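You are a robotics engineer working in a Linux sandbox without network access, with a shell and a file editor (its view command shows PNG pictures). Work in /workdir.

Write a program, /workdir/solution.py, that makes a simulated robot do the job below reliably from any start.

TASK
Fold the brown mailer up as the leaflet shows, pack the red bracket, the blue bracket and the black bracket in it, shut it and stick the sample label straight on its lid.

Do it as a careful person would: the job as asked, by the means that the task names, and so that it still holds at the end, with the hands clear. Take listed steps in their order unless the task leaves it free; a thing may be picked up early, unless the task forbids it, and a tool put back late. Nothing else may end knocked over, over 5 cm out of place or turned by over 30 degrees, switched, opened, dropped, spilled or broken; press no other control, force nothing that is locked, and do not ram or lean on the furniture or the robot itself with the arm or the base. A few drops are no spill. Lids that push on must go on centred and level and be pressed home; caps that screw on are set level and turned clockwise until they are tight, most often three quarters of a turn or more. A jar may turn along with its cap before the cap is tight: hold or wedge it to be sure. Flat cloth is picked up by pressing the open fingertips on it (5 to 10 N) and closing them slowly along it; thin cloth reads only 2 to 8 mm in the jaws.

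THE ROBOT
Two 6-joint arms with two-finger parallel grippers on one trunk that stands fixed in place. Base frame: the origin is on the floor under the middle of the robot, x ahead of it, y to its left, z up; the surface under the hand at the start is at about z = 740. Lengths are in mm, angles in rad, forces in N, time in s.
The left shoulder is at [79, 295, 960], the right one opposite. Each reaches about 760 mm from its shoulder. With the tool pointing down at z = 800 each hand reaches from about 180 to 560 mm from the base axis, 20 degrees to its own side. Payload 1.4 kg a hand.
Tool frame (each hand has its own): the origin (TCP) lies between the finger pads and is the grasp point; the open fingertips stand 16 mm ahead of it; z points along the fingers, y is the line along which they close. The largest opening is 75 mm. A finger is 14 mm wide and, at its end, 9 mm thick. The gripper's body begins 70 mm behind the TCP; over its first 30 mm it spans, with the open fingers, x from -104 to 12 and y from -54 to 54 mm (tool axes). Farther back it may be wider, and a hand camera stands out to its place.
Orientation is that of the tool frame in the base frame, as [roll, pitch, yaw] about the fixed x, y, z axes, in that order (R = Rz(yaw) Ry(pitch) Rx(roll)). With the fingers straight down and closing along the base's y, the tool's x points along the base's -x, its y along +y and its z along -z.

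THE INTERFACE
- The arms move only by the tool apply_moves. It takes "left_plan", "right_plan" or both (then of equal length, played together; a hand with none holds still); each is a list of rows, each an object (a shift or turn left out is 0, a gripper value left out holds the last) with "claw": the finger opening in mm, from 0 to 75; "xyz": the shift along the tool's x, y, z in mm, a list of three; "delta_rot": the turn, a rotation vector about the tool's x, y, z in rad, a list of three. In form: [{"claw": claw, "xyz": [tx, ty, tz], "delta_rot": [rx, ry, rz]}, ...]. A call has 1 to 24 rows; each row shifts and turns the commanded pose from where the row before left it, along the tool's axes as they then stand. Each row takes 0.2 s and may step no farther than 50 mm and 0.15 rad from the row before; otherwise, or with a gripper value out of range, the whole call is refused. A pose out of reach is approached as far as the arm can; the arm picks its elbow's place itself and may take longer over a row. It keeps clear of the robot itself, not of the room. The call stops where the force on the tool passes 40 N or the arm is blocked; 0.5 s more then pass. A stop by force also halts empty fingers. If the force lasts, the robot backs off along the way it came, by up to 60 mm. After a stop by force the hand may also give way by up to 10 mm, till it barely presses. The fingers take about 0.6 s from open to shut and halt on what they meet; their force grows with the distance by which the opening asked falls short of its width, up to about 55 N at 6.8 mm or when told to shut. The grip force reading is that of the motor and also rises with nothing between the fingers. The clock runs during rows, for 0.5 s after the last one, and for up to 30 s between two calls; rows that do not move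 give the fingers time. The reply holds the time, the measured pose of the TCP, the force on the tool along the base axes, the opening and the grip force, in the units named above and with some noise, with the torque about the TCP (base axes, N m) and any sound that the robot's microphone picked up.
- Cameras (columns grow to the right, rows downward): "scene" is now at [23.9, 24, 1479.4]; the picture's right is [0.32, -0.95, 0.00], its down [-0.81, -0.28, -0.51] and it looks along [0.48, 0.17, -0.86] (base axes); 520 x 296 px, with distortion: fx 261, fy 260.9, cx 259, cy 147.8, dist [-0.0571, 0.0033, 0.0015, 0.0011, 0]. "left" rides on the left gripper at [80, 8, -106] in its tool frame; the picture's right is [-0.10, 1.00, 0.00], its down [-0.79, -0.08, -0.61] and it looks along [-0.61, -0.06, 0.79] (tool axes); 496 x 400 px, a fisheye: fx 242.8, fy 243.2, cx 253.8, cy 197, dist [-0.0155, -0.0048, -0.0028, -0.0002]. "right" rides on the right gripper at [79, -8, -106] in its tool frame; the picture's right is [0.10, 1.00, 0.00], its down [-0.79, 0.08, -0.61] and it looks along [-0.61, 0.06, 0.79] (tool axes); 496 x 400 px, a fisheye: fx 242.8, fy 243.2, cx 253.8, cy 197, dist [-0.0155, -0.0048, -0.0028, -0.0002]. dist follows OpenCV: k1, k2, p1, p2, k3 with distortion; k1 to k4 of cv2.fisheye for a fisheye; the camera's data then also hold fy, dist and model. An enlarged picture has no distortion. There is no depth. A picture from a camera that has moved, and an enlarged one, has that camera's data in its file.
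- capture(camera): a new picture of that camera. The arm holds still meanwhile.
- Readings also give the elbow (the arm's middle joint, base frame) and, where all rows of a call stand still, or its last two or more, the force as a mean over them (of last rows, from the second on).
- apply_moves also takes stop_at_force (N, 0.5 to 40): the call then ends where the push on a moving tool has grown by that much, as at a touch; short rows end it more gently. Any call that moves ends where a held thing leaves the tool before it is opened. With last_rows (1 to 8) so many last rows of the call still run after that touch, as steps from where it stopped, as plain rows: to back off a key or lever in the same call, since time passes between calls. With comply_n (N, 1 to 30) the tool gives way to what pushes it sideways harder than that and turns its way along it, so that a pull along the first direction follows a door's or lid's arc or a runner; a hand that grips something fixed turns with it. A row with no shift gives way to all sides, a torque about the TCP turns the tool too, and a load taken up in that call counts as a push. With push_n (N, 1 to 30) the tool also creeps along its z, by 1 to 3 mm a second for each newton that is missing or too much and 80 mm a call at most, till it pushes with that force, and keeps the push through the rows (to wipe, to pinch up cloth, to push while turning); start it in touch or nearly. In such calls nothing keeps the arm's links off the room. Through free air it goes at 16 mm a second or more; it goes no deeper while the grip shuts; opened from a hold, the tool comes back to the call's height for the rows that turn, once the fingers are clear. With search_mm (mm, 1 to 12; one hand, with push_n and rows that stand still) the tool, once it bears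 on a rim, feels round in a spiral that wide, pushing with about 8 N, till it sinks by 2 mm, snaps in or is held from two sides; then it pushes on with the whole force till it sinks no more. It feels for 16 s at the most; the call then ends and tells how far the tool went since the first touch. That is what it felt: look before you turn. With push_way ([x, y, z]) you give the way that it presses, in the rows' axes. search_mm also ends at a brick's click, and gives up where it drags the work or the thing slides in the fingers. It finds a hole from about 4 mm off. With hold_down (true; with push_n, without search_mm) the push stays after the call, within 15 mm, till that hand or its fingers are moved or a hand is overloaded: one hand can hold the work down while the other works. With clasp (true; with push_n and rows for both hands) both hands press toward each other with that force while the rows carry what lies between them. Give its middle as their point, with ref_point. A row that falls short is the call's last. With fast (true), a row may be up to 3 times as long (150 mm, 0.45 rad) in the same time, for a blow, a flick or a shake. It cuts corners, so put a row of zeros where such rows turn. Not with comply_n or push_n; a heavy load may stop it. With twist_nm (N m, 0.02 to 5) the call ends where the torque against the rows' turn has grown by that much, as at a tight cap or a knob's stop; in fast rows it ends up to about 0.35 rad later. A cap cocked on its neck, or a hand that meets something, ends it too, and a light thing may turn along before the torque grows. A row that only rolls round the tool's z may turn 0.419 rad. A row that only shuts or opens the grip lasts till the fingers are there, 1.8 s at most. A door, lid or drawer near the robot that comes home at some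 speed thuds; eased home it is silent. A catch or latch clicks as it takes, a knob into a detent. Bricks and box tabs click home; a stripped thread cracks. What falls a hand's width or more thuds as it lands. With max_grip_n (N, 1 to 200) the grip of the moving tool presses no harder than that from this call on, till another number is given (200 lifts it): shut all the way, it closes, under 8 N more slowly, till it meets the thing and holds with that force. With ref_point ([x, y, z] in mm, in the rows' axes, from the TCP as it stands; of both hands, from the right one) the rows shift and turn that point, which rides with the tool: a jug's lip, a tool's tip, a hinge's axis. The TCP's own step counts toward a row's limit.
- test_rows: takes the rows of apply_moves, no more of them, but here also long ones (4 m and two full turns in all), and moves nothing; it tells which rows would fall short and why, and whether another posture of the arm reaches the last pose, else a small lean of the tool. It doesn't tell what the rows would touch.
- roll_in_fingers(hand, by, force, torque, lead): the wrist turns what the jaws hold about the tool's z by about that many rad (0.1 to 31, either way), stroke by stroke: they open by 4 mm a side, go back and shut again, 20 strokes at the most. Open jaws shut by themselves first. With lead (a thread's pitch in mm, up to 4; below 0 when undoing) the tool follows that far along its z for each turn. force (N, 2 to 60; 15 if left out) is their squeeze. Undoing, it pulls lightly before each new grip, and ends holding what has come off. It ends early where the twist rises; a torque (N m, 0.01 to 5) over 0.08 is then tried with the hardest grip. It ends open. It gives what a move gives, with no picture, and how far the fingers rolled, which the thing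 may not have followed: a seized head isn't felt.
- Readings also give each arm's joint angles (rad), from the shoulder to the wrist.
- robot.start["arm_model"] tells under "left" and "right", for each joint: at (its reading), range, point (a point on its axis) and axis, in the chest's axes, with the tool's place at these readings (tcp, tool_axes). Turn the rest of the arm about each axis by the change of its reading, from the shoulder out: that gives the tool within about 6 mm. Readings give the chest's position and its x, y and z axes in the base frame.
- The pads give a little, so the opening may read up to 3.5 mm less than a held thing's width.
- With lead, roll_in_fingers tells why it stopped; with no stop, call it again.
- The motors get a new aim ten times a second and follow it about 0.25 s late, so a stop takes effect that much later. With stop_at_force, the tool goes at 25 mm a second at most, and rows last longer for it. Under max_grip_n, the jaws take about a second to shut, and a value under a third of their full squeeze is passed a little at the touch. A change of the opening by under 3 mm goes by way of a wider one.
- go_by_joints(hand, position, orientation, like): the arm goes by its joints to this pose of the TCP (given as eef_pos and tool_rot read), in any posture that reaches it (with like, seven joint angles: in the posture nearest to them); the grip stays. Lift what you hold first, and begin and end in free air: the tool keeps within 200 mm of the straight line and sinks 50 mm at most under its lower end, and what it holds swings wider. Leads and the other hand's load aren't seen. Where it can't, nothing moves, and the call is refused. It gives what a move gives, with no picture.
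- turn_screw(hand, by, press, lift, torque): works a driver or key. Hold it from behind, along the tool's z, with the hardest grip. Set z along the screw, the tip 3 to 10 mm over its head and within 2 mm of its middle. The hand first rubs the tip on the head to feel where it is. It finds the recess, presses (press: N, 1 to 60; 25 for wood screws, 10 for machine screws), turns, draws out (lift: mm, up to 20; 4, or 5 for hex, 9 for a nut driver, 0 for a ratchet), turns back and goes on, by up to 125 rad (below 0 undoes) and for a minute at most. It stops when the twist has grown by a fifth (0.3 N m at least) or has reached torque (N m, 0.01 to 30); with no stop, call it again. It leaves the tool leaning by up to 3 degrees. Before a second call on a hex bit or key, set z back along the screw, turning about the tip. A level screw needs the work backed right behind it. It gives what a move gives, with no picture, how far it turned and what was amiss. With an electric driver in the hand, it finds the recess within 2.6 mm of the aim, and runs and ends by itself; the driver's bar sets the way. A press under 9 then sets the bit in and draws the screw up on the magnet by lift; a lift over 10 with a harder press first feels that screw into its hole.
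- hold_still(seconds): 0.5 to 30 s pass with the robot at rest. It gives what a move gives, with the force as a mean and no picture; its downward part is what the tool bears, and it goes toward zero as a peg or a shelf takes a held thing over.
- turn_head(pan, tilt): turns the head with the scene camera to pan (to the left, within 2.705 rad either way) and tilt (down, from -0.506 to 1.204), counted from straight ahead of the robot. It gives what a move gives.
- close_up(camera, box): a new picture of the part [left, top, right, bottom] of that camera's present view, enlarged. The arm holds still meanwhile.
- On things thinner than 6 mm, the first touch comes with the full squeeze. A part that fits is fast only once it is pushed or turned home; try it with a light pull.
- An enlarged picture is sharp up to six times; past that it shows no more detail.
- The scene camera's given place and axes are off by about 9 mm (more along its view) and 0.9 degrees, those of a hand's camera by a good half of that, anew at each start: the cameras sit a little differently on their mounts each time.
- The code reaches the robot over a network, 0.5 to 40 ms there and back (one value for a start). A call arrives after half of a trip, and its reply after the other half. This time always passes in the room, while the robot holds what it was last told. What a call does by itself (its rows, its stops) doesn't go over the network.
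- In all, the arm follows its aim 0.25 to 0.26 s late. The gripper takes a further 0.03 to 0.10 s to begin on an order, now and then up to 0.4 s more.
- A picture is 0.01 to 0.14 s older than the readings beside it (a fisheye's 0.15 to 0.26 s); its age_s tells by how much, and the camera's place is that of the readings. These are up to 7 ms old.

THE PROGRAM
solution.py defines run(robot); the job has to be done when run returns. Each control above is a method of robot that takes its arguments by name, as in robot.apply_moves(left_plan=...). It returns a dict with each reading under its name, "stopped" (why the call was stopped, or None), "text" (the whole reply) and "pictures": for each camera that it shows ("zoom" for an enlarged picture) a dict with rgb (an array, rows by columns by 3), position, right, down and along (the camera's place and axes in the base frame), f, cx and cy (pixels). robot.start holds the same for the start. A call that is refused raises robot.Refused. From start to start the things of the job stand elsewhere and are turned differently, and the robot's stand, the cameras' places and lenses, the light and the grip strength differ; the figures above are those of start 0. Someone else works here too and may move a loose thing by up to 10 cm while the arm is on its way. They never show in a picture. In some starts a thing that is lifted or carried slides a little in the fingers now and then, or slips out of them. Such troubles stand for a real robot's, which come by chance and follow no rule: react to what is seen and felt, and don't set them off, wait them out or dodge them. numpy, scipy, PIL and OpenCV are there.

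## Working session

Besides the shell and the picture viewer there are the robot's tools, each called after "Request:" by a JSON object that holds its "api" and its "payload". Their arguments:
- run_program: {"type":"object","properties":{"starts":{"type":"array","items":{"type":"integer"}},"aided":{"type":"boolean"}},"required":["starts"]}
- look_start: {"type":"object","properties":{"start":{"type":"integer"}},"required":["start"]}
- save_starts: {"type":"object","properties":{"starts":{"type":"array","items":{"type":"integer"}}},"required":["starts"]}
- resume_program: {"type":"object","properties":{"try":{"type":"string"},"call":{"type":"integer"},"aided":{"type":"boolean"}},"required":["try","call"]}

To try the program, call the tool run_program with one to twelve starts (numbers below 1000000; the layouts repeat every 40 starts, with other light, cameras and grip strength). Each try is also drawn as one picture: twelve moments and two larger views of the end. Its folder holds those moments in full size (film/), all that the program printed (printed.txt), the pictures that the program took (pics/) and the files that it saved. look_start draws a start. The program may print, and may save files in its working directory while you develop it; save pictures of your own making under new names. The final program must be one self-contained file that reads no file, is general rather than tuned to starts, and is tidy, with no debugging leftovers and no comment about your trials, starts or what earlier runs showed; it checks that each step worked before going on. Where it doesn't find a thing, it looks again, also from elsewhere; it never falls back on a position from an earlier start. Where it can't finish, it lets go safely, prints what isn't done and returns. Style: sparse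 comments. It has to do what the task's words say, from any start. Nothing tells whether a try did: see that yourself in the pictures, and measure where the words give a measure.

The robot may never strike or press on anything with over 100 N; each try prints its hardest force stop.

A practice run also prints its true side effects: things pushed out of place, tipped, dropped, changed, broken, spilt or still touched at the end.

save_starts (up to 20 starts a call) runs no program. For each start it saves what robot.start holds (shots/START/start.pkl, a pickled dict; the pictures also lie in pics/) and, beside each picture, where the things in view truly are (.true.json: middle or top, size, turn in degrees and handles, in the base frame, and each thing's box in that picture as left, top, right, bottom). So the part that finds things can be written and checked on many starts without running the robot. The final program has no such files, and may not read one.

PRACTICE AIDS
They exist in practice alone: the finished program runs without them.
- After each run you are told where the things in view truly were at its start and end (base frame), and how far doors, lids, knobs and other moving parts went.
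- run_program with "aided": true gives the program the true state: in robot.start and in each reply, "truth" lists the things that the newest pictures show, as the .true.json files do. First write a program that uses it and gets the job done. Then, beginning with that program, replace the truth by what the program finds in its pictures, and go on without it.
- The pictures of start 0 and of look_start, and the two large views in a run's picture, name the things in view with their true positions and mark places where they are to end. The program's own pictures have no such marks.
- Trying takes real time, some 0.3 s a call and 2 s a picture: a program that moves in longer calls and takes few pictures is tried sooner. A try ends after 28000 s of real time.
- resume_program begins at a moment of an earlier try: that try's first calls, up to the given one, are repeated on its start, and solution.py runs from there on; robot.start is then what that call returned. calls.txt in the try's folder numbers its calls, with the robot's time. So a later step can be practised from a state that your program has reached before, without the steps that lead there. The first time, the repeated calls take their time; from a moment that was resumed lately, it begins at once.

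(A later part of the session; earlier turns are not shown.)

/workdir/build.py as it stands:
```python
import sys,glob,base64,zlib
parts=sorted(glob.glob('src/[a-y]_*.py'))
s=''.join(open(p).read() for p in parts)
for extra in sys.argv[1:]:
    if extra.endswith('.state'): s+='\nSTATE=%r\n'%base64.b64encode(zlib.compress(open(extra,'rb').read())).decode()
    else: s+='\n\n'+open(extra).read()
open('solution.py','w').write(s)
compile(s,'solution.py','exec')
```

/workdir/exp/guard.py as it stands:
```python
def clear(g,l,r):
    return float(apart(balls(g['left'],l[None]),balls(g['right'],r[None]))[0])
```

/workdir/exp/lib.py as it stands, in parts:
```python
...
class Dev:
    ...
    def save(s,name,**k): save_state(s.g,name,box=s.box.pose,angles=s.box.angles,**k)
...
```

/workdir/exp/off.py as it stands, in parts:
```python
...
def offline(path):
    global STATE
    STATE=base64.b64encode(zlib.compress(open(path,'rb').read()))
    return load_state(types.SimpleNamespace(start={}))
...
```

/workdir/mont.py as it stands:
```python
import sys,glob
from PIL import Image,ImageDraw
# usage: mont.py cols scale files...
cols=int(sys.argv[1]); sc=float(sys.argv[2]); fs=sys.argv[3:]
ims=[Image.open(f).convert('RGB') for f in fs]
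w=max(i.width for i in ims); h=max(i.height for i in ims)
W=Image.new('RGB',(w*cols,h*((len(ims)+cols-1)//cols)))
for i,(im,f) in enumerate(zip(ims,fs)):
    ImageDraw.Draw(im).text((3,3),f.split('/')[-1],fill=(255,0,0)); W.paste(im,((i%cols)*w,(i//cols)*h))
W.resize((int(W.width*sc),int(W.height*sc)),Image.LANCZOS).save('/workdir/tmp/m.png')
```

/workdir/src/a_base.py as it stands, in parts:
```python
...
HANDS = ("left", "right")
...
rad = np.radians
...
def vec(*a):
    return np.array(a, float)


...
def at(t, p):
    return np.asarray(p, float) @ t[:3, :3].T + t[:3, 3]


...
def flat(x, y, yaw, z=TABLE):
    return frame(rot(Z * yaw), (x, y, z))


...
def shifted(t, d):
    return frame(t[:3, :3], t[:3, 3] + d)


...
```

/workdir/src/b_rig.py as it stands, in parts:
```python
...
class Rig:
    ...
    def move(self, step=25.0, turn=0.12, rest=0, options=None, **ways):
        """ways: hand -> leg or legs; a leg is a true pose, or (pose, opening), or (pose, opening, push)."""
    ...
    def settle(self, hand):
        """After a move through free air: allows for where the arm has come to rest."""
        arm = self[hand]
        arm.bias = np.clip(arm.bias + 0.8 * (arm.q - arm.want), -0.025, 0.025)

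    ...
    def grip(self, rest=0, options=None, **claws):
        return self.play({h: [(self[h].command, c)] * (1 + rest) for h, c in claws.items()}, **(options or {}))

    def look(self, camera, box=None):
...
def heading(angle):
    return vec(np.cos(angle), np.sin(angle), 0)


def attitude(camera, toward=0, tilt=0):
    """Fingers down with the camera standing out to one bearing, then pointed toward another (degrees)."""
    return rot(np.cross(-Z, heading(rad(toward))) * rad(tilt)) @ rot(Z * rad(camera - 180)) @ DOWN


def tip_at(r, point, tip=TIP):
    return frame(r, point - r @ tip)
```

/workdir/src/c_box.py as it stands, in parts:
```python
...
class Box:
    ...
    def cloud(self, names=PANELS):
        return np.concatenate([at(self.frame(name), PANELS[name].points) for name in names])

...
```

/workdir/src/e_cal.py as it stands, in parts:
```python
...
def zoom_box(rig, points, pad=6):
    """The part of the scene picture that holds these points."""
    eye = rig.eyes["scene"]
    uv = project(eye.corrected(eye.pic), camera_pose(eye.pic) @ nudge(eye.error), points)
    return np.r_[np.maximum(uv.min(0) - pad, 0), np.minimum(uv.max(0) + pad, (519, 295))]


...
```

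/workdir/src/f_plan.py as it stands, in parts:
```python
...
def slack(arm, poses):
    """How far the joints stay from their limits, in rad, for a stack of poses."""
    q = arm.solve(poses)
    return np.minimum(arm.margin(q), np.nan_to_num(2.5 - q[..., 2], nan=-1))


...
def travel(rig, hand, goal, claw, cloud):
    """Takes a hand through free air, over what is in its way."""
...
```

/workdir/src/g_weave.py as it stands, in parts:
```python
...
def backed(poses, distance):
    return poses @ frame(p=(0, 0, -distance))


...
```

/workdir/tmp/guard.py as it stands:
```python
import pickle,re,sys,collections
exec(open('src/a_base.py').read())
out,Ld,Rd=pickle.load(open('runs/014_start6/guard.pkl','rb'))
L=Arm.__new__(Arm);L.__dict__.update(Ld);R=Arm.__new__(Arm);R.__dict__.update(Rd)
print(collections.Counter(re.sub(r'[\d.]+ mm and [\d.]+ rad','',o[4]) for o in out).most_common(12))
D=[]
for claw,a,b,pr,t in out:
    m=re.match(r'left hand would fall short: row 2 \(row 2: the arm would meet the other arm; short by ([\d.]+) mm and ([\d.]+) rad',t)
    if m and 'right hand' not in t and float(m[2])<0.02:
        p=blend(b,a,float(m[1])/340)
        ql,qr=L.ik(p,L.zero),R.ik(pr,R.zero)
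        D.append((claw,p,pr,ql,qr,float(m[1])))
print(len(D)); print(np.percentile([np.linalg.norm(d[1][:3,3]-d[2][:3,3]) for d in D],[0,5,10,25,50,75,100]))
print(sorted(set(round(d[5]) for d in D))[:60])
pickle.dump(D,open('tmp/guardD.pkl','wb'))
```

```bash
cd /workdir; python3 - <<'E'
import json
t=json.load(open('shots/6/pics/000_scene.true.json'))
for k,v in t.items():
    if k!='things': print(k,v)
E
cat > exp/e57.py <<'E'
def run(robot):
    d=Dev(robot); g=d.g; A=g['right']
    L=flat(616,-164,rad(-74),815)
    g.look('scene',zoom_box(g,at(L,np.array([[x,y,z] for x in(-80,80) for y in(-60,120) for z in (-75,0)]))))
    g.look('scene',(150,0,290,80))
    for bear,tilt,back,up in ((16,30,70,60),(30,50,110,10)):
        P=tip_at(attitude(bear+180,bear,tilt),at(L,(0,0,up))-heading(rad(bear))*back); print(slack(A,P[None]))
        P=tip_at(attitude(bear+60,bear,tilt),at(L,(0,0,up))-heading(rad(bear))*back); print(slack(A,P[None]))
    P=tip_at(attitude(196,16,10),at(L,(0,-90,50))); travel(g,'right',P,75,d.box.cloud()); g.look('right')
    P=tip_at(attitude(196,16,22),at(L,(0,-90,-15))); g.move(rest=2,right=P); g.look('right'); print(g.truth)
    P=tip_at(attitude(130,16,22),at(L,(20,-90,-5))); g.move(rest=2,right=P); g.look('right')
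E
python3 build.py exp/dev.py runs/098_start6/packed.state exp/guard.py exp/lib.py exp/e57.py
```

```text
time_s 0.0
```

Request:
{"api": "resume_program", "payload": {"try": "098_start6", "call": 527, "aided": true}}

```text
start 6: the program ran to its end; ended at 792 s after 8 calls; force stops 0; side effects: none; picture: runs/109_start6/film.png
truly, at the start (base frame, mm): brown mailer middle [451.0, 53.0, 741.0], turned -86.0 degrees; red bracket middle [473.0, -246.0, 758.0], turned -1.0 degrees; brown mailer inside top [455.0, 53.0, 743.0], turned -86.0 degrees; blue bracket middle [364.0, -201.0, 758.0], turned 106.0 degrees; black bracket middle [401.0, -269.0, 758.0], turned -48.0 degrees; sample label middle [614.0, -165.0, 815.0], turned -74.0 degrees; brown mailer front wall middle [367.0, 46.0, 741.0], turned to 0.0 degrees (shut 90.0, open 0.0); brown mailer right front ear middle [376.0, -68.0, 741.0], turned to -0.0 degrees (shut 90.0, open 0.0); brown mailer right inner wall middle [466.0, -134.0, 741.0], turned to 0.0 degrees (shut 90.0, open 0.0); brown mailer left front ear middle [359.0, 161.0, 741.0], turned to -0.0 degrees (shut 90.0, open 0.0); pallet bracket middle [420.0, -373.0, 762.0], turned -93.0 degrees; brown mailer right wall top middle [463.0, -102.0, 741.0], turned to 0.0 degrees (shut 90.0, open 0.0); brown mailer right outer wall middle [461.0, -70.0, 741.0], turned to -0.0 degrees (shut 90.0, open 0.0); pallet bracket middle [420.0, -427.0, 762.0], turned -90.0 degrees; brown mailer left outer wall middle [442.0, 175.0, 741.0], turned to -0.0 degrees (shut 90.0, open 0.0); pallet bracket middle [520.0, -373.0, 762.0], turned -88.0 degrees
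truly, at the end (base frame, mm): brown mailer middle [391.0, 42.0, 741.0], turned -91.0 degrees; red bracket middle [389.0, -1.0, 761.0], turned -92.0 degrees; brown mailer inside top [395.0, 42.0, 743.0], turned -91.0 degrees; blue bracket middle [390.0, 84.0, 761.0], turned 90.0 degrees; black bracket middle [391.0, 41.0, 761.0], turned -90.0 degrees; sample label middle [614.0, -165.0, 815.0], turned -74.0 degrees; label feeder middle [655.0, -154.0, 777.0], turned -74.0 degrees; brown mailer right lid wing middle [461.0, -62.0, 854.0], turned to -6.1 degrees (shut 90.0, open 0.0); pallet bracket middle [520.0, -373.0, 762.0], turned -88.0 degrees; brown mailer right back ear middle [425.0, -49.0, 772.0], turned to 89.5 degrees (shut 90.0, open 0.0); pallet bracket middle [420.0, -373.0, 762.0], turned -93.0 degrees; brown mailer right wall top middle [390.0, -48.0, 800.0], turned to 78.5 degrees (shut 90.0, open 0.0); brown mailer right inner wall middle [390.0, -45.0, 772.0], turned to 100.7 degrees (shut 90.0, open 0.0); pallet bracket middle [520.0, -427.0, 762.0], turned -92.0 degrees; shallow bracket tray middle [470.0, -427.0, 747.0], turned -90.0 degrees; pallet bracket middle [420.0, -427.0, 762.0], turned -90.0 degrees
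truly, parts that move: brown mailer front wall turns from 90 (shut) to 0 (open) degrees: 0 at the start, 0 to 84 on the way, 84 at the end; brown mailer right front ear turns from 90 (shut) to 0 (open) degrees: -0 at the start, -0 to 89.5 on the way, 89.5 at the end; brown mailer right inner wall turns from 90 (shut) to 0 (open) degrees: 0 at the start, 0 to 100.7 on the way, 100.7 at the end; brown mailer left front ear turns from 90 (shut) to 0 (open) degrees: -0 at the start, -0 to 89.4 on the way, 89.4 at the end; brown mailer right wall top turns from 90 (shut) to 0 (open) degrees: 0 at the start, 0 to 78.5 on the way, 78.5 at the end; brown mailer right outer wall turns from 90 (shut) to 0 (open) degrees: -0 at the start, -0 to 89.6 on the way, 89.6 at the end; brown mailer left outer wall turns from 90 (shut) to 0 (open) degrees: -0 at the start, -0 to 89.5 on the way, 89.5 at the end; brown mailer right lid wing turns from 90 (shut) to 0 (open) degrees: -0.5 at the start, -6.1 to -0.5 on the way, -6.1 at the end
.0, 743.0]}, {'name': 'red bracket', 'centre': [389.0, -1.0, 761.0], 'size': [24.0, 66.0, 36.0], 'yaw': -92.0, 'tilt': 0, 'foot_top_z': [743.0, 779.0]}, {'name': 'brown mailer inside', 'top': [395.0, 42.0, 743.0], 'size': [142.0, 86.0], 'yaw': -91.0}, {'name': 'blue bracket', 'centre': [390.0, 84.0, 761.0], 'size': [24.0, 66.0, 36.0], 'yaw': 90.0, 'tilt': 0, 'foot_top_z': [743.0, 779.0]}, {'name': 'black bracket', 'centre': [391.0, 41.0, 761.0], 'size': [24.0, 66.0, 36.0], 'yaw': -90.0, 'tilt': 0, 'foot_top_z': [743.0, 779.0]}, {'name': 'sample label', 'centre': [614.0, -165.0, 815.0], 'size': [60.0, 80.0, 0.0], 'yaw': -74.0, 'tilt': 0, 'foot_top_z': [815.0, 816.0]}, {'name': 'label feeder', 'centre': [655.0, -154.0, 777.0], 'size': [120.0, 118.0, 75.0],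 'yaw': -74.0, 'tilt': 0, 'foot_top_z': [740.0, 815.0]}, {'name': 'brown mailer right lid wing', 'centre': [461.0, -62.0, 854.0], 'handles': [[464.0, -82.0, 866.0]], 'moves': 'turns', 'axis': [-0.11, 0.0, -0.99], 'pivot': [458.0, -41.0, 852.0], 'now': -6.1, 'shut_open': [90.0, 0.0]}, {'name': 'brown mailer right back ear', 'centre': [425.0, -49.0, 772.0], 'handles': [[405.0, -49.0, 770.0]], 'moves': 'turns', 'axis': [-0.1, 0.0, -0.99], 'pivot': [450.0, -49.0, 771.0], 'now': 89.5, 'shut_open': [90.0, 0.0]}, {'name': 'pallet bracket', 'centre': [520.0, -373.0, 762.0], 'size': [24.0, 66.0, 36.0], 'yaw': -88.0, 'tilt': 0, 'foot_top_z': [744.0, 780.0]}, {'name': 'brown mailer right wall top', 'centre': [390.0, -48.0, 800.0], 'moves': 'turns', 'axis': [-1.0, 0.01, 0.0], 'pivot': [390.0, -52.0, 799.0], 'now': 78.5, 'shut_open': [90.0, 0.0]}, {'name': 'brown mailer right outer wall', 'centre': [390.0, -52.0, 771.0], 'moves': 'turns', 'axis': [-1.0, 0.01, 0.0], 'pivot': [390.0, -51.0, 741.0], 'now': 89.6, 'shut_open': [90.0, 0.0]}, {'name': 'brown mailer right inner wall', 'centre': [390.0, -45.0, 772.0], 'handles': [[390.0, -44.0, 752.0]], 'moves': 'turns', 'axis': [-1.0, 0.01, 0.0], 'pivot': [390.0, -45.0, 801.0], 'now': 100.7, 'shut_open': [90.0, 0.0]}, {'name': 'pallet bracket', 'centre': [420.0, -373.0, 762.0], 'size': [24.0, 66.0, 36.0], 'yaw': -93.0, 'tilt': 0, 'foot_top_z': [744.0, 780.0]}, {'name': 'pallet bracket', 'centre': [520.0, -427.0, 762.0], 'size': [24.0, 66.0, 36.0], 'yaw': -92.0, 'tilt': 0, 'foot_top_z': [744.0, 780.0]}, {'name': 'brown mailer lid', 'centre': [459.0, 41.0, 854.0], 'moves': 'turns', 'axis': [-0.01, -1.0, 0.0], 'pivot': [454.0, 41.0, 799.0], 'now': -0.2, 'shut_open': [90.0, 0.0]}]
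```

```bash
cd /workdir; ls runs/109_start6/pics/*.png; python3 mont.py 3 1.2 runs/109_start6/pics/*.png
```

```text
runs/109_start6/pics/581_zoom.png
runs/109_start6/pics/582_zoom.png
runs/109_start6/pics/583_zoom.png
runs/109_start6/pics/586_right.png
runs/109_start6/pics/588_right.png
runs/109_start6/pics/590_right.png
```

View /workdir/tmp/m.png

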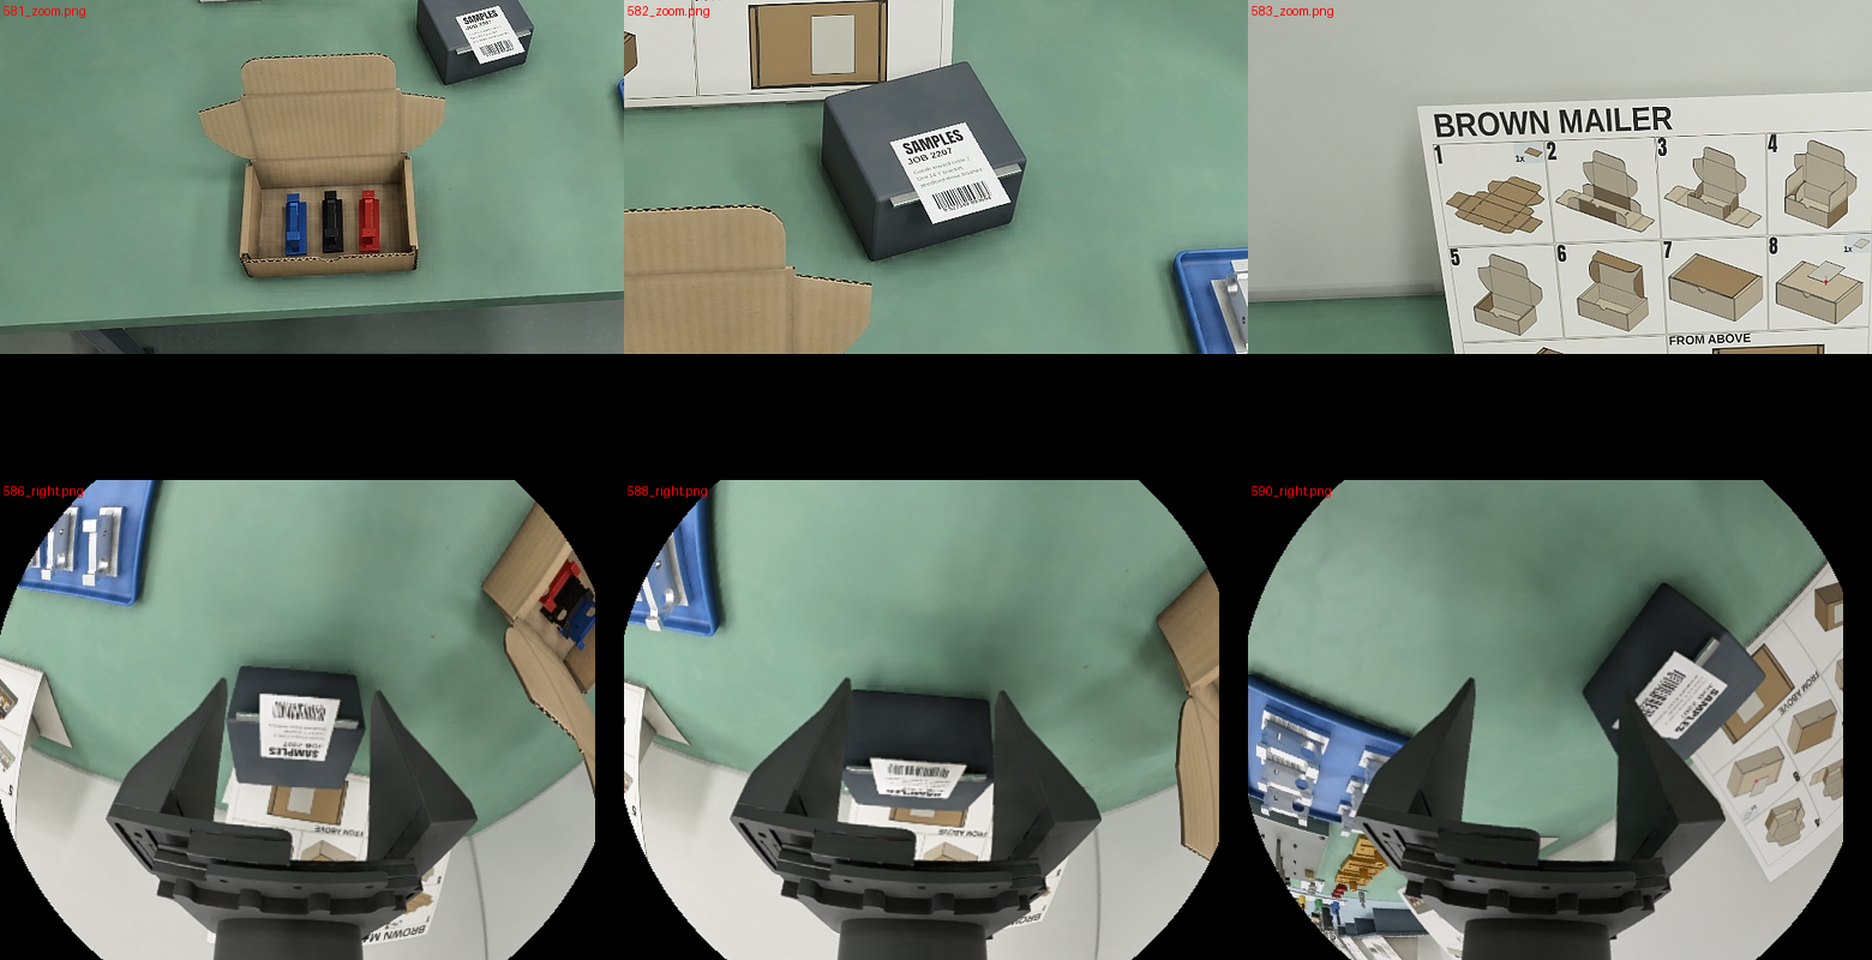

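```bash
cd /workdir; python3 - <<'E'
exec(open('/workdir/exp/off.py').read()); exec(open('/workdir/exp/lib.py').read())
g,e=offline('/workdir/runs/098_start6/packed.state')
L=pickle.load(open('tmp/lay.pkl','rb'))
for n in range(40):
    t=L[n].get('sample label'); m=L[n]['brown mailer']
    if not t: print(n,'?'); continue
    F=flat(*t['centre'][:2],rad(t['yaw']),815); s=''
    for h in HANDS:
        s+=' | '
        for tilt in (45,60,75,90):
            P=np.array([F@tip_at(attitude(90+w+c,90+w,tilt),vec(0,-28,0)) for w in (-45,-20,0,20,45) for c in (90,270)])
            ok=np.minimum(slack(g[h],P),slack(g[h],backed(P,40)))>0.05
            s+=''.join('#' if v else '.' for v in ok.reshape(5,2).any(1))+' '
    print('%2d lab %4d %4d %4d  blank %4d %4d %4d'%(n,*t['centre'][:2],t['yaw'],*m['centre'][:2],m['yaw']),s)
E
cat > exp/e57.py <<'E'
def lab(g,tag,L,top=60):
    g.look('right'); g.look('scene',zoom_box(g,at(L,np.array([[x,y,z] for x in(-80,80) for y in(-100,80) for z in (-30,top)]))))
    print(tag,g.ncalls,g['right'].width,[ (t['centre'],t['yaw'],t['tilt'],t['size']) for t in g.truth if 'sample' in t['name']])
def run(robot):
    d=Dev(robot); g=d.g; A=g['right']
    L=flat(616,-164,rad(-74),815)
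    P=np.array([L@tip_at(attitude(90+c,90,65),vec(0,-26,0)) for c in (90,270)]); print(slack(A,P),slack(A,backed(P,50)))
    P=P[np.argmax(slack(A,P))]
    travel(g,'right',backed(P,50),30,d.box.cloud()); g.move(step=8,rest=1,right=P); g.settle('right'); g.move(rest=1,right=P); lab(g,'at',L)
    g.grip(rest=2,right=0); lab(g,'grip',L)
    g.move(step=4,rest=1,right=shifted(P,Z*15-L[:3,1]*10)); lab(g,'lift',L)
    g.move(step=6,rest=3,right=shifted(P,Z*45-L[:3,1]*60)); lab(g,'away',L); d.save('label')
E
python3 build.py exp/dev.py runs/098_start6/packed.state exp/guard.py exp/lib.py exp/e57.py
```

```text
 0 lab  463  -66  -83  blank  455  314 -106  | ###.. ###.. ###.. ..#..  | ###.# ##... ##... ..... 
 1 lab  534   54 -100  blank  345  305  -87  | ##### ##### #.### .....  | ..### ..### ..### ..##. 
 2 lab  627  105 -123  blank  447  358  -94  | .#### ##### ##### ##..#  | ..... ....# ....# ...## 
 3 lab  525   -8  -73  blank  495  240   34  | ###.. ###.. ###.. .##..  | ##### ##### ###.# ..... 
 4 lab  590 -102  -70  blank  465  251  -92  | #.... ##... ##... ###..  | ##### ##### ##### #...# 
 5 lab  445 -232  -55  blank  407  179 -103  | ..... ..... #.... #....  | ...## ...## ...## ..... 
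 6 lab  614 -165  -74  blank  451   53  -86  | #.... #.... ##... ###..  | ##### ##### ##### #...# 
 7 lab  458 -154 -122  blank  503  136  -20  | ####. ####. ####. #..##  | .###. .###. ..#.. ..... 
 8 lab  502 -132  -65  blank  417  227 -102  | #.... ##... ##... ##...  | ##.## #...# #...# ..... 
 9 lab  625  -52  -94  blank  477  277  -74  | ###.. ###.. ####. ####.  | .#### .#### .#### .##.. 
10 lab  563  -57 -110  blank  409   98  -73  | ####. ####. ####. #..##  | ..### ..### ..### ..#.. 
11 lab  509 -153  -70  blank  323  171 -112  | #.... ##... ##... ##...  | ##.## #...# #...# ..... 
12 lab  617 -220  -89  blank  531   77   11  | ..... ##... ###.. ##...  | ##### ##### ##### #.... 
13 lab  532  -51  -83  blank  378  186  -81  | ###.. ###.. ###.. ..#..  | ##### ###.# ###.# .#... 
14 lab  611  -14  -77  blank  427  281 -118  | ###.. ###.. ###.. .###.  | .#### .#### ##### .#..# 
15 lab  594  -27 -114  blank  405  302  -69  | ####. ##### ##### #..##  | ..### ..### ..### ..##. 
16 lab  678 -155 -101  blank  478  246 -131  | ..... ###.. ####. ###..  | .#### .#### .#### .##.. 
17 lab  450 -186  -81  blank  479  167  -66  | ##... ##... ##... ###..  | ##..# #.... #.... ..... 
18 lab  564  -81  -69  blank  419  288  -78  | ##... ##... ##... ###..  | ##### ##### ##.## #.... 
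19 lab  495 -103  -57  blank  438  272   53  | #.... ##... ##... ##...  | ##### #..## #...# ..... 
20 lab  480  -89 -117  blank  326  261  -81  | ##### ##### ##### ...##  | .#### .###. ..##. ..... 
21 lab  522  -89  -62  blank  491  282   18  | #.... ##... ##... ##...  | ##### ##.## #..## ..... 
22 lab  561 -126  -76  blank  376  210 -119  | #.... ##... ##... ###..  | ##### ##### ##.## #.... 
23 lab  437 -170  -75  blank  315  187  -85  | ##... ##... ##... ##...  | #...# #...# #.... ..... 
24 lab  666   19 -101  blank  501  293  -87  | ####. ####. ####. #####  | ...## ..### ..### .#### 
25 lab  476 -219  -85  blank  445  152  -15  | #.... ##... ##... ###..  | ##..# #...# #.... ..... 
26 lab  461 -158  -73  blank  359  222 -115  | ##... ##... ##... ##...  | ##..# #...# #...# ..... 
27 lab  622  -44  -88  blank  505  308  -86  | ###.. ###.. ###.. ####.  | .#### .#### .#### .##.. 
28 lab  620 -106  -74  blank  420  157  -74  | #.... ##... ##... ###..  | ##### ##### ##### #...# 
29 lab  568  -62  -81  blank  486  194   18  | ###.. ###.. ###.. .##..  | ##### ##### ##### .#... 
30 lab  497  -62 -115  blank  429  249 -115  | ##### ##### ##### ...##  | .#### ..##. ..##. ..... 
31 lab  439 -268  -82  blank  462   99   10  | #.... #.... ##... ###..  | #...# #...# ....# ..... 
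32 lab  598  -54  -85  blank  440  287  -79  | ###.. ###.. ###.. .###.  | .#### .#### .#### .#... 
33 lab  423  -95  -97  blank  400  306 -115  | ####. ####. .###. ..#..  | ###.. .##.. .##.. ..... 
34 lab  534 -110 -104  blank  514  278   41  | ####. ####. ####. #.##.  | .#### .###. .##.. ..... 
35 lab  588  -48  -97  blank  448  314  -90  | ###.. ####. ####. #.##.  | .#### .#### .#### .##.. 
36 lab  601 -104  -82  blank  458  269  -71  | ##... ##... ###.. ####.  | ##### ##### ##### #.... 
37 lab  735   38 -102  blank  501  258  -85  | .###. .###. ####. #####  | ..... ...## ..### ..### 
38 lab  572 -117  -94  blank  404   88  -58  | ###.. ###.. ###.. ####.  | ##### ##### .##.# .#... 
39 lab  441 -147  -70  blank  395  105   -8  | ##... ##... ##... ##...  | #...# #...# #...# ..... 
```

Request:
{"api": "resume_program", "payload": {"try": "098_start6", "call": 527, "aided": true}}

```text
start 6: the program ran to its end; ended at 797 s after 14 calls; force stops 0; side effects: sample label is still touched; picture: runs/110_start6/film.png
truly, at the start (base frame, mm): brown mailer middle [451.0, 53.0, 741.0], turned -86.0 degrees; red bracket middle [473.0, -246.0, 758.0], turned -1.0 degrees; brown mailer inside top [455.0, 53.0, 743.0], turned -86.0 degrees; blue bracket middle [364.0, -201.0, 758.0], turned 106.0 degrees; black bracket middle [401.0, -269.0, 758.0], turned -48.0 degrees; sample label middle [614.0, -165.0, 815.0], turned -74.0 degrees; brown mailer front wall middle [367.0, 46.0, 741.0], turned to 0.0 degrees (shut 90.0, open 0.0); brown mailer right front ear middle [376.0, -68.0, 741.0], turned to -0.0 degrees (shut 90.0, open 0.0); brown mailer right inner wall middle [466.0, -134.0, 741.0], turned to 0.0 degrees (shut 90.0, open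 0.0); brown mailer left front ear middle [359.0, 161.0, 741.0], turned to -0.0 degrees (shut 90.0, open 0.0); pallet bracket middle [420.0, -373.0, 762.0], turned -93.0 degrees; brown mailer right wall top middle [463.0, -102.0, 741.0], turned to 0.0 degrees (shut 90.0, open 0.0); brown mailer right outer wall middle [461.0, -70.0, 741.0], turned to -0.0 degrees (shut 90.0, open 0.0); pallet bracket middle [420.0, -427.0, 762.0], turned -90.0 degrees; brown mailer left outer wall middle [442.0, 175.0, 741.0], turned to -0.0 degrees (shut 90.0, open 0.0); pallet bracket middle [520.0, -373.0, 762.0], turned -88.0 degrees
truly, at the end (base frame, mm): brown mailer middle [391.0, 42.0, 741.0], turned -91.0 degrees; red bracket middle [389.0, -1.0, 761.0], turned -92.0 degrees; brown mailer inside top [395.0, 42.0, 743.0], turned -91.0 degrees; blue bracket middle [390.0, 84.0, 761.0], turned 90.0 degrees; black bracket middle [391.0, 41.0, 761.0], turned -90.0 degrees; sample label middle [550.0, -180.0, 844.0], turned -74.0 degrees; brown mailer right lid wing middle [461.0, -62.0, 854.0], turned to -6.1 degrees (shut 90.0, open 0.0); label feeder middle [656.0, -154.0, 777.0], turned -74.0 degrees; brown mailer right back ear middle [425.0, -49.0, 772.0], turned to 89.5 degrees (shut 90.0, open 0.0); brown mailer right wall top middle [390.0, -48.0, 800.0], turned to 78.5 degrees (shut 90.0, open 0.0); pallet bracket middle [520.0, -373.0, 762.0], turned -88.0 degrees; brown mailer right inner wall middle [390.0, -45.0, 772.0], turned to 100.7 degrees (shut 90.0, open 0.0); pallet bracket middle [420.0, -373.0, 762.0], turned -93.0 degrees; brown mailer lid middle [459.0, 41.0, 854.0], turned to -0.2 degrees (shut 90.0, open 0.0); brown mailer tuck flap middle [468.0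, 41.0, 934.0], turned to -0.0 degrees (shut 90.0, open 0.0); pallet bracket middle [520.0, -427.0, 762.0], turned -92.0 degrees
truly, parts that move: brown mailer front wall turns from 90 (shut) to 0 (open) degrees: 0 at the start, 0 to 0 on the way, 0 at the end; brown mailer right front ear turns from 90 (shut) to 0 (open) degrees: -0 at the start, -0 to 89.5 on the way, 89.5 at the end; brown mailer right inner wall turns from 90 (shut) to 0 (open) degrees: 0 at the start, 0 to 100.7 on the way, 100.7 at the end; brown mailer left front ear turns from 90 (shut) to 0 (open) degrees: -0 at the start, -0 to 89.4 on the way, 89.4 at the end; brown mailer right wall top turns from 90 (shut) to 0 (open) degrees: 0 at the start, 0 to 78.5 on the way, 78.5 at the end; brown mailer right outer wall turns from 90 (shut) to 0 (open) degrees: -0 at the start, -0 to 89.6 on the way, 89.6 at the end; brown mailer left outer wall turns from 90 (shut) to 0 (open) degrees: -0 at the start, -0 to 89.5 on the way, 89.5 at the end; brown mailer left wall top turns from 90 (shut) to 0 (open) degrees: 80.1 at the start, 80.1 to 80.1 on the way, 80.1 at the end
[0.34 0.31] [0.12 0.1 ]
at 532 29.8 [([614.0, -165.0, 815.0], -74.0, 0, [60.0, 80.0, 0.0])]
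grip 535 0.0 [([616.0, -165.0, 821.0], -74.0, 0, [60.0, 80.0, 0.0])]
lift 538 0.0 [([602.0, -166.0, 824.0], -74.0, 11, [60.0, 80.0, 0.0])]
away 541 0.0 [([550.0, -180.0, 844.0], -74.0, 31, [60.0, 80.0, 0.0])]
STATE label call 541
```

```bash
cd /workdir; python3 mont.py 4 0.9 runs/110_start6/pics/*.png
```

```text
(no output)
```

View /workdir/tmp/m.png

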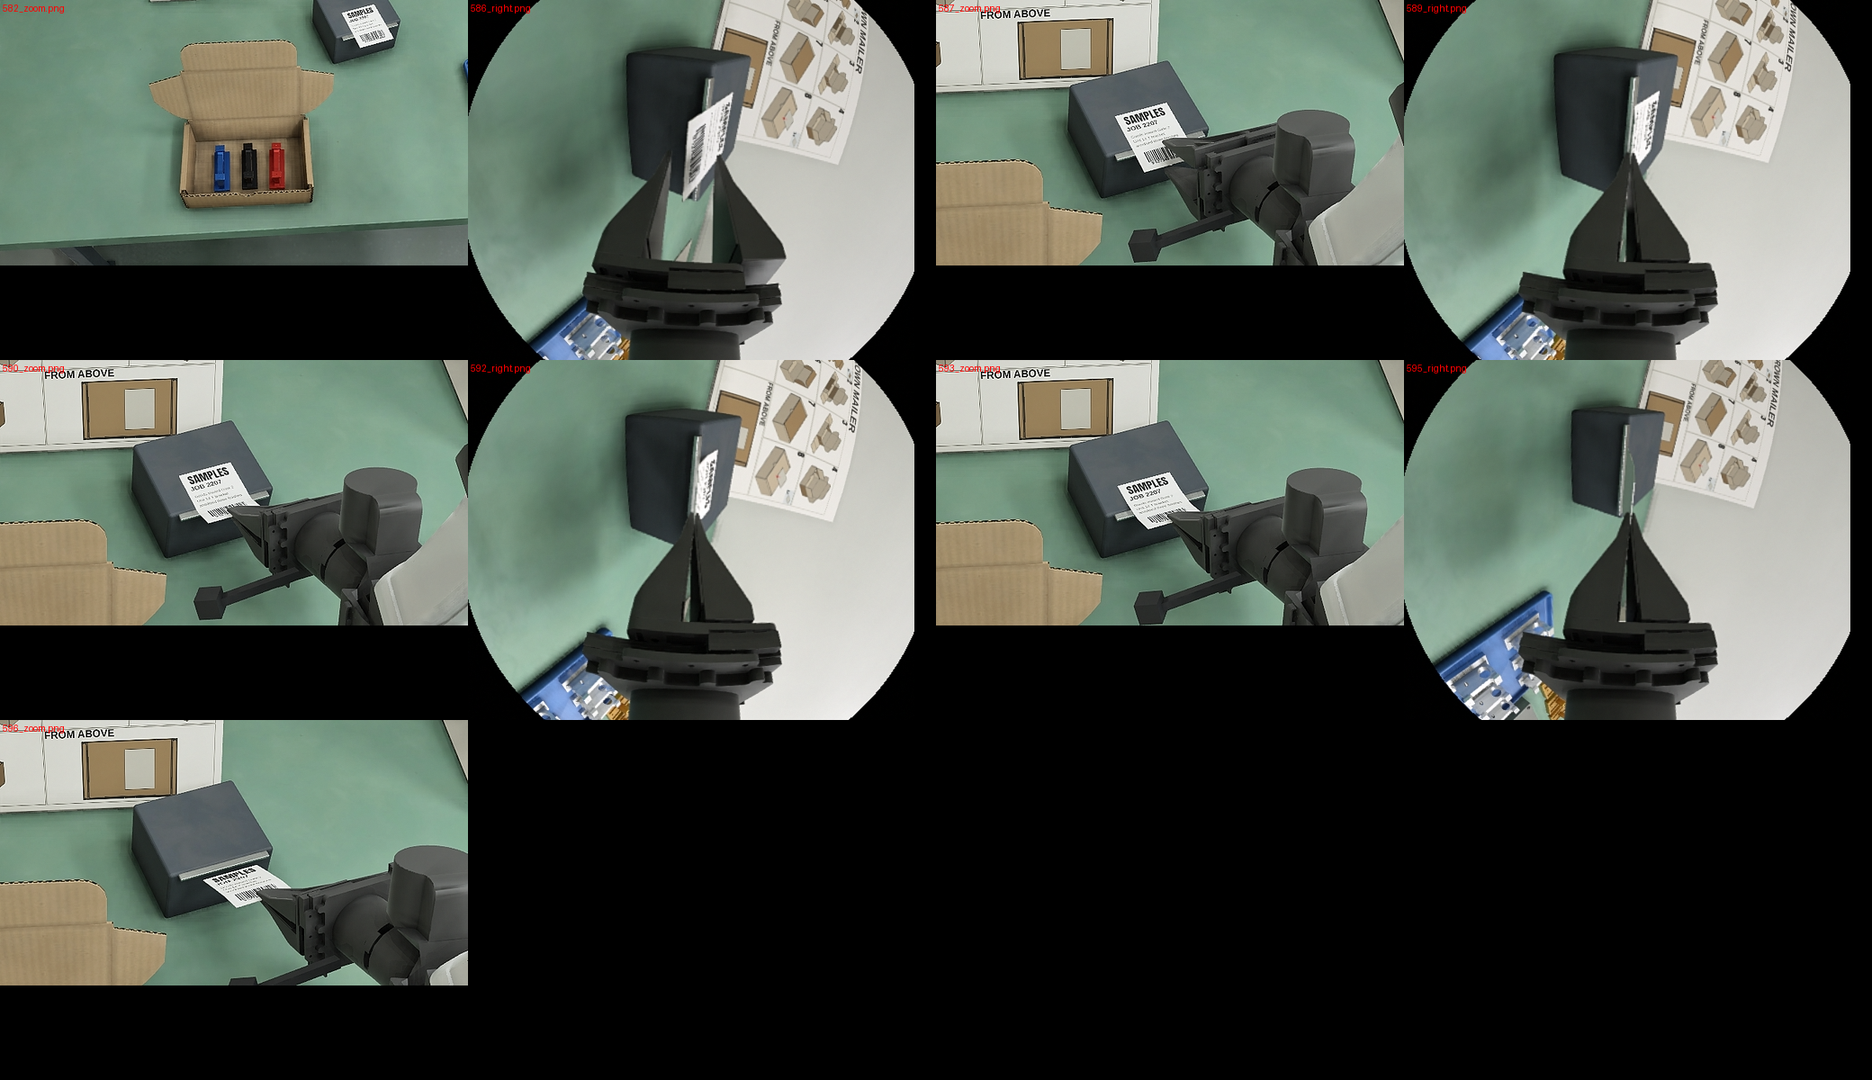

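```bash
cd /workdir; cat > exp/e58.py <<'E'
def lab(g,tag,L,top=60):
    g.look('right'); g.look('scene',zoom_box(g,at(L,np.array([[x,y,z] for x in(-70,70) for y in(-80,60) for z in (0,top)]))))
    print(tag,g.ncalls,g['right'].width,[ (t['centre'],t['yaw'],t['tilt'],t['size']) for t in g.truth if 'sample' in t['name']])
def run(robot):
    d=Dev(robot); g=d.g; A=g['right']
    L=flat(470,-190,rad(-74),740)
    R=attitude(180,90,52); P=L@tip_at(R,vec(0,-26,8))
    g.move(step=15,rest=1,right=shifted(P,Z*70)); g.settle('right'); lab(g,'above',L)
    g.move(step=5,rest=2,right=shifted(P,Z*25)); lab(g,'25',L)
    g.move(step=5,rest=2,right=shifted(P,Z*3)); lab(g,'down',L); d.save('down')
    g.move(step=3,rest=2,right=(shifted(P,Z*3+R[:,1]@Z*L[:3,:3]@R[:,1]*5),12)); lab(g,'open',L)
    g.move(step=4,rest=2,right=backed(A.aim,15)); lab(g,'back',L)
    g.move(step=4,rest=2,right=backed(A.aim,30)); lab(g,'back2',L)
E
python3 build.py exp/dev.py runs/110_start6/label.state exp/guard.py exp/lib.py exp/e58.py
```

```text
(no output)
```

Request:
{"api": "resume_program", "payload": {"try": "110_start6", "call": 541, "aided": true}}

```text
start 6: the program ran to its end; ended at 810 s after 18 calls; force stops 0; side effects: sample label is still touched; picture: runs/111_start6/film.png
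truly, at the start (base frame, mm): brown mailer middle [451.0, 53.0, 741.0], turned -86.0 degrees; red bracket middle [473.0, -246.0, 758.0], turned -1.0 degrees; brown mailer inside top [455.0, 53.0, 743.0], turned -86.0 degrees; blue bracket middle [364.0, -201.0, 758.0], turned 106.0 degrees; black bracket middle [401.0, -269.0, 758.0], turned -48.0 degrees; sample label middle [614.0, -165.0, 815.0], turned -74.0 degrees; brown mailer front wall middle [367.0, 46.0, 741.0], turned to 0.0 degrees (shut 90.0, open 0.0); brown mailer right front ear middle [376.0, -68.0, 741.0], turned to -0.0 degrees (shut 90.0, open 0.0); brown mailer right inner wall middle [466.0, -134.0, 741.0], turned to 0.0 degrees (shut 90.0, open 0.0); brown mailer left front ear middle [359.0, 161.0, 741.0], turned to -0.0 degrees (shut 90.0, open 0.0); pallet bracket middle [420.0, -373.0, 762.0], turned -93.0 degrees; brown mailer right wall top middle [463.0, -102.0, 741.0], turned to 0.0 degrees (shut 90.0, open 0.0); brown mailer right outer wall middle [461.0, -70.0, 741.0], turned to -0.0 degrees (shut 90.0, open 0.0); pallet bracket middle [420.0, -427.0, 762.0], turned -90.0 degrees; brown mailer left outer wall middle [442.0, 175.0, 741.0], turned to -0.0 degrees (shut 90.0, open 0.0); pallet bracket middle [520.0, -373.0, 762.0], turned -88.0 degrees
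truly, at the end (base frame, mm): brown mailer middle [391.0, 42.0, 741.0], turned -91.0 degrees; red bracket middle [389.0, -1.0, 761.0], turned -92.0 degrees; brown mailer inside top [395.0, 42.0, 743.0], turned -91.0 degrees; blue bracket middle [390.0, 84.0, 761.0], turned 90.0 degrees; black bracket middle [391.0, 41.0, 761.0], turned -90.0 degrees; sample label middle [428.0, -199.0, 763.0], turned -74.0 degrees; brown mailer right outer wall middle [390.0, -52.0, 771.0], turned to 89.6 degrees (shut 90.0, open 0.0); brown mailer right wall top middle [390.0, -48.0, 800.0], turned to 78.5 degrees (shut 90.0, open 0.0); brown mailer right back ear middle [425.0, -49.0, 772.0], turned to 89.5 degrees (shut 90.0, open 0.0); brown mailer right inner wall middle [390.0, -45.0, 772.0], turned to 100.7 degrees (shut 90.0, open 0.0); brown mailer right front ear middle [355.0, -48.0, 772.0], turned to 89.5 degrees (shut 90.0, open 0.0); brown mailer right lid wing middle [461.0, -62.0, 854.0], turned to -6.1 degrees (shut 90.0, open 0.0); pallet bracket middle [520.0, -373.0, 762.0], turned -88.0 degrees; shallow bracket tray middle [470.0, -427.0, 747.0], turned -90.0 degrees; pallet bracket middle [520.0, -427.0, 762.0], turned -92.0 degrees; brown mailer back wall middle [451.0, 41.0, 771.0], turned to 84.0 degrees (shut 90.0, open 0.0)
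truly, parts that move: brown mailer front wall turns from 90 (shut) to 0 (open) degrees: 0 at the start, 0 to 0 on the way, 0 at the end; brown mailer right front ear turns from 90 (shut) to 0 (open) degrees: -0 at the start, -0 to 89.5 on the way, 89.5 at the end; brown mailer right inner wall turns from 90 (shut) to 0 (open) degrees: 0 at the start, 0 to 100.7 on the way, 100.7 at the end; brown mailer left front ear turns from 90 (shut) to 0 (open) degrees: -0 at the start, -0 to 89.4 on the way, 89.4 at the end; brown mailer right wall top turns from 90 (shut) to 0 (open) degrees: 0 at the start, 0 to 78.5 on the way, 78.5 at the end; brown mailer right outer wall turns from 90 (shut) to 0 (open) degrees: -0 at the start, -0 to 89.6 on the way, 89.6 at the end; brown mailer left outer wall turns from 90 (shut) to 0 (open) degrees: -0 at the start, -0 to 89.5 on the way, 89.5 at the end; brown mailer left wall top turns from 90 (shut) to 0 (open) degrees: 80.1 at the start, 80.1 to 80.1 on the way, 80.1 at the end
above 544 0.0 [([458.0, -193.0, 798.0], -74.0, 43, [60.0, 80.0, 0.0])]
25 547 0.0 [([463.0, -190.0, 760.0], -74.0, 28, [60.0, 80.0, 0.0])]
down 550 0.0 [([466.0, -189.0, 749.0], -74.0, 1, [60.0, 80.0, 0.0])]
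STATE down call 550
open 553 12.2 [([470.0, -189.0, 750.0], -74.0, 13, [60.0, 80.0, 0.0])]
back 556 12.2 [([453.0, -191.0, 753.0], -74.0, 19, [60.0, 80.0, 0.0])]
back2 559 12.2 [([428.0, -199.0, 763.0], -74.0, 35, [60.0, 80.0, 0.0])]
```

```bash
cd /workdir; python3 mont.py 4 0.9 $(ls runs/111_start6/pics/*.png | tail -12)
```

```text
(no output)
```

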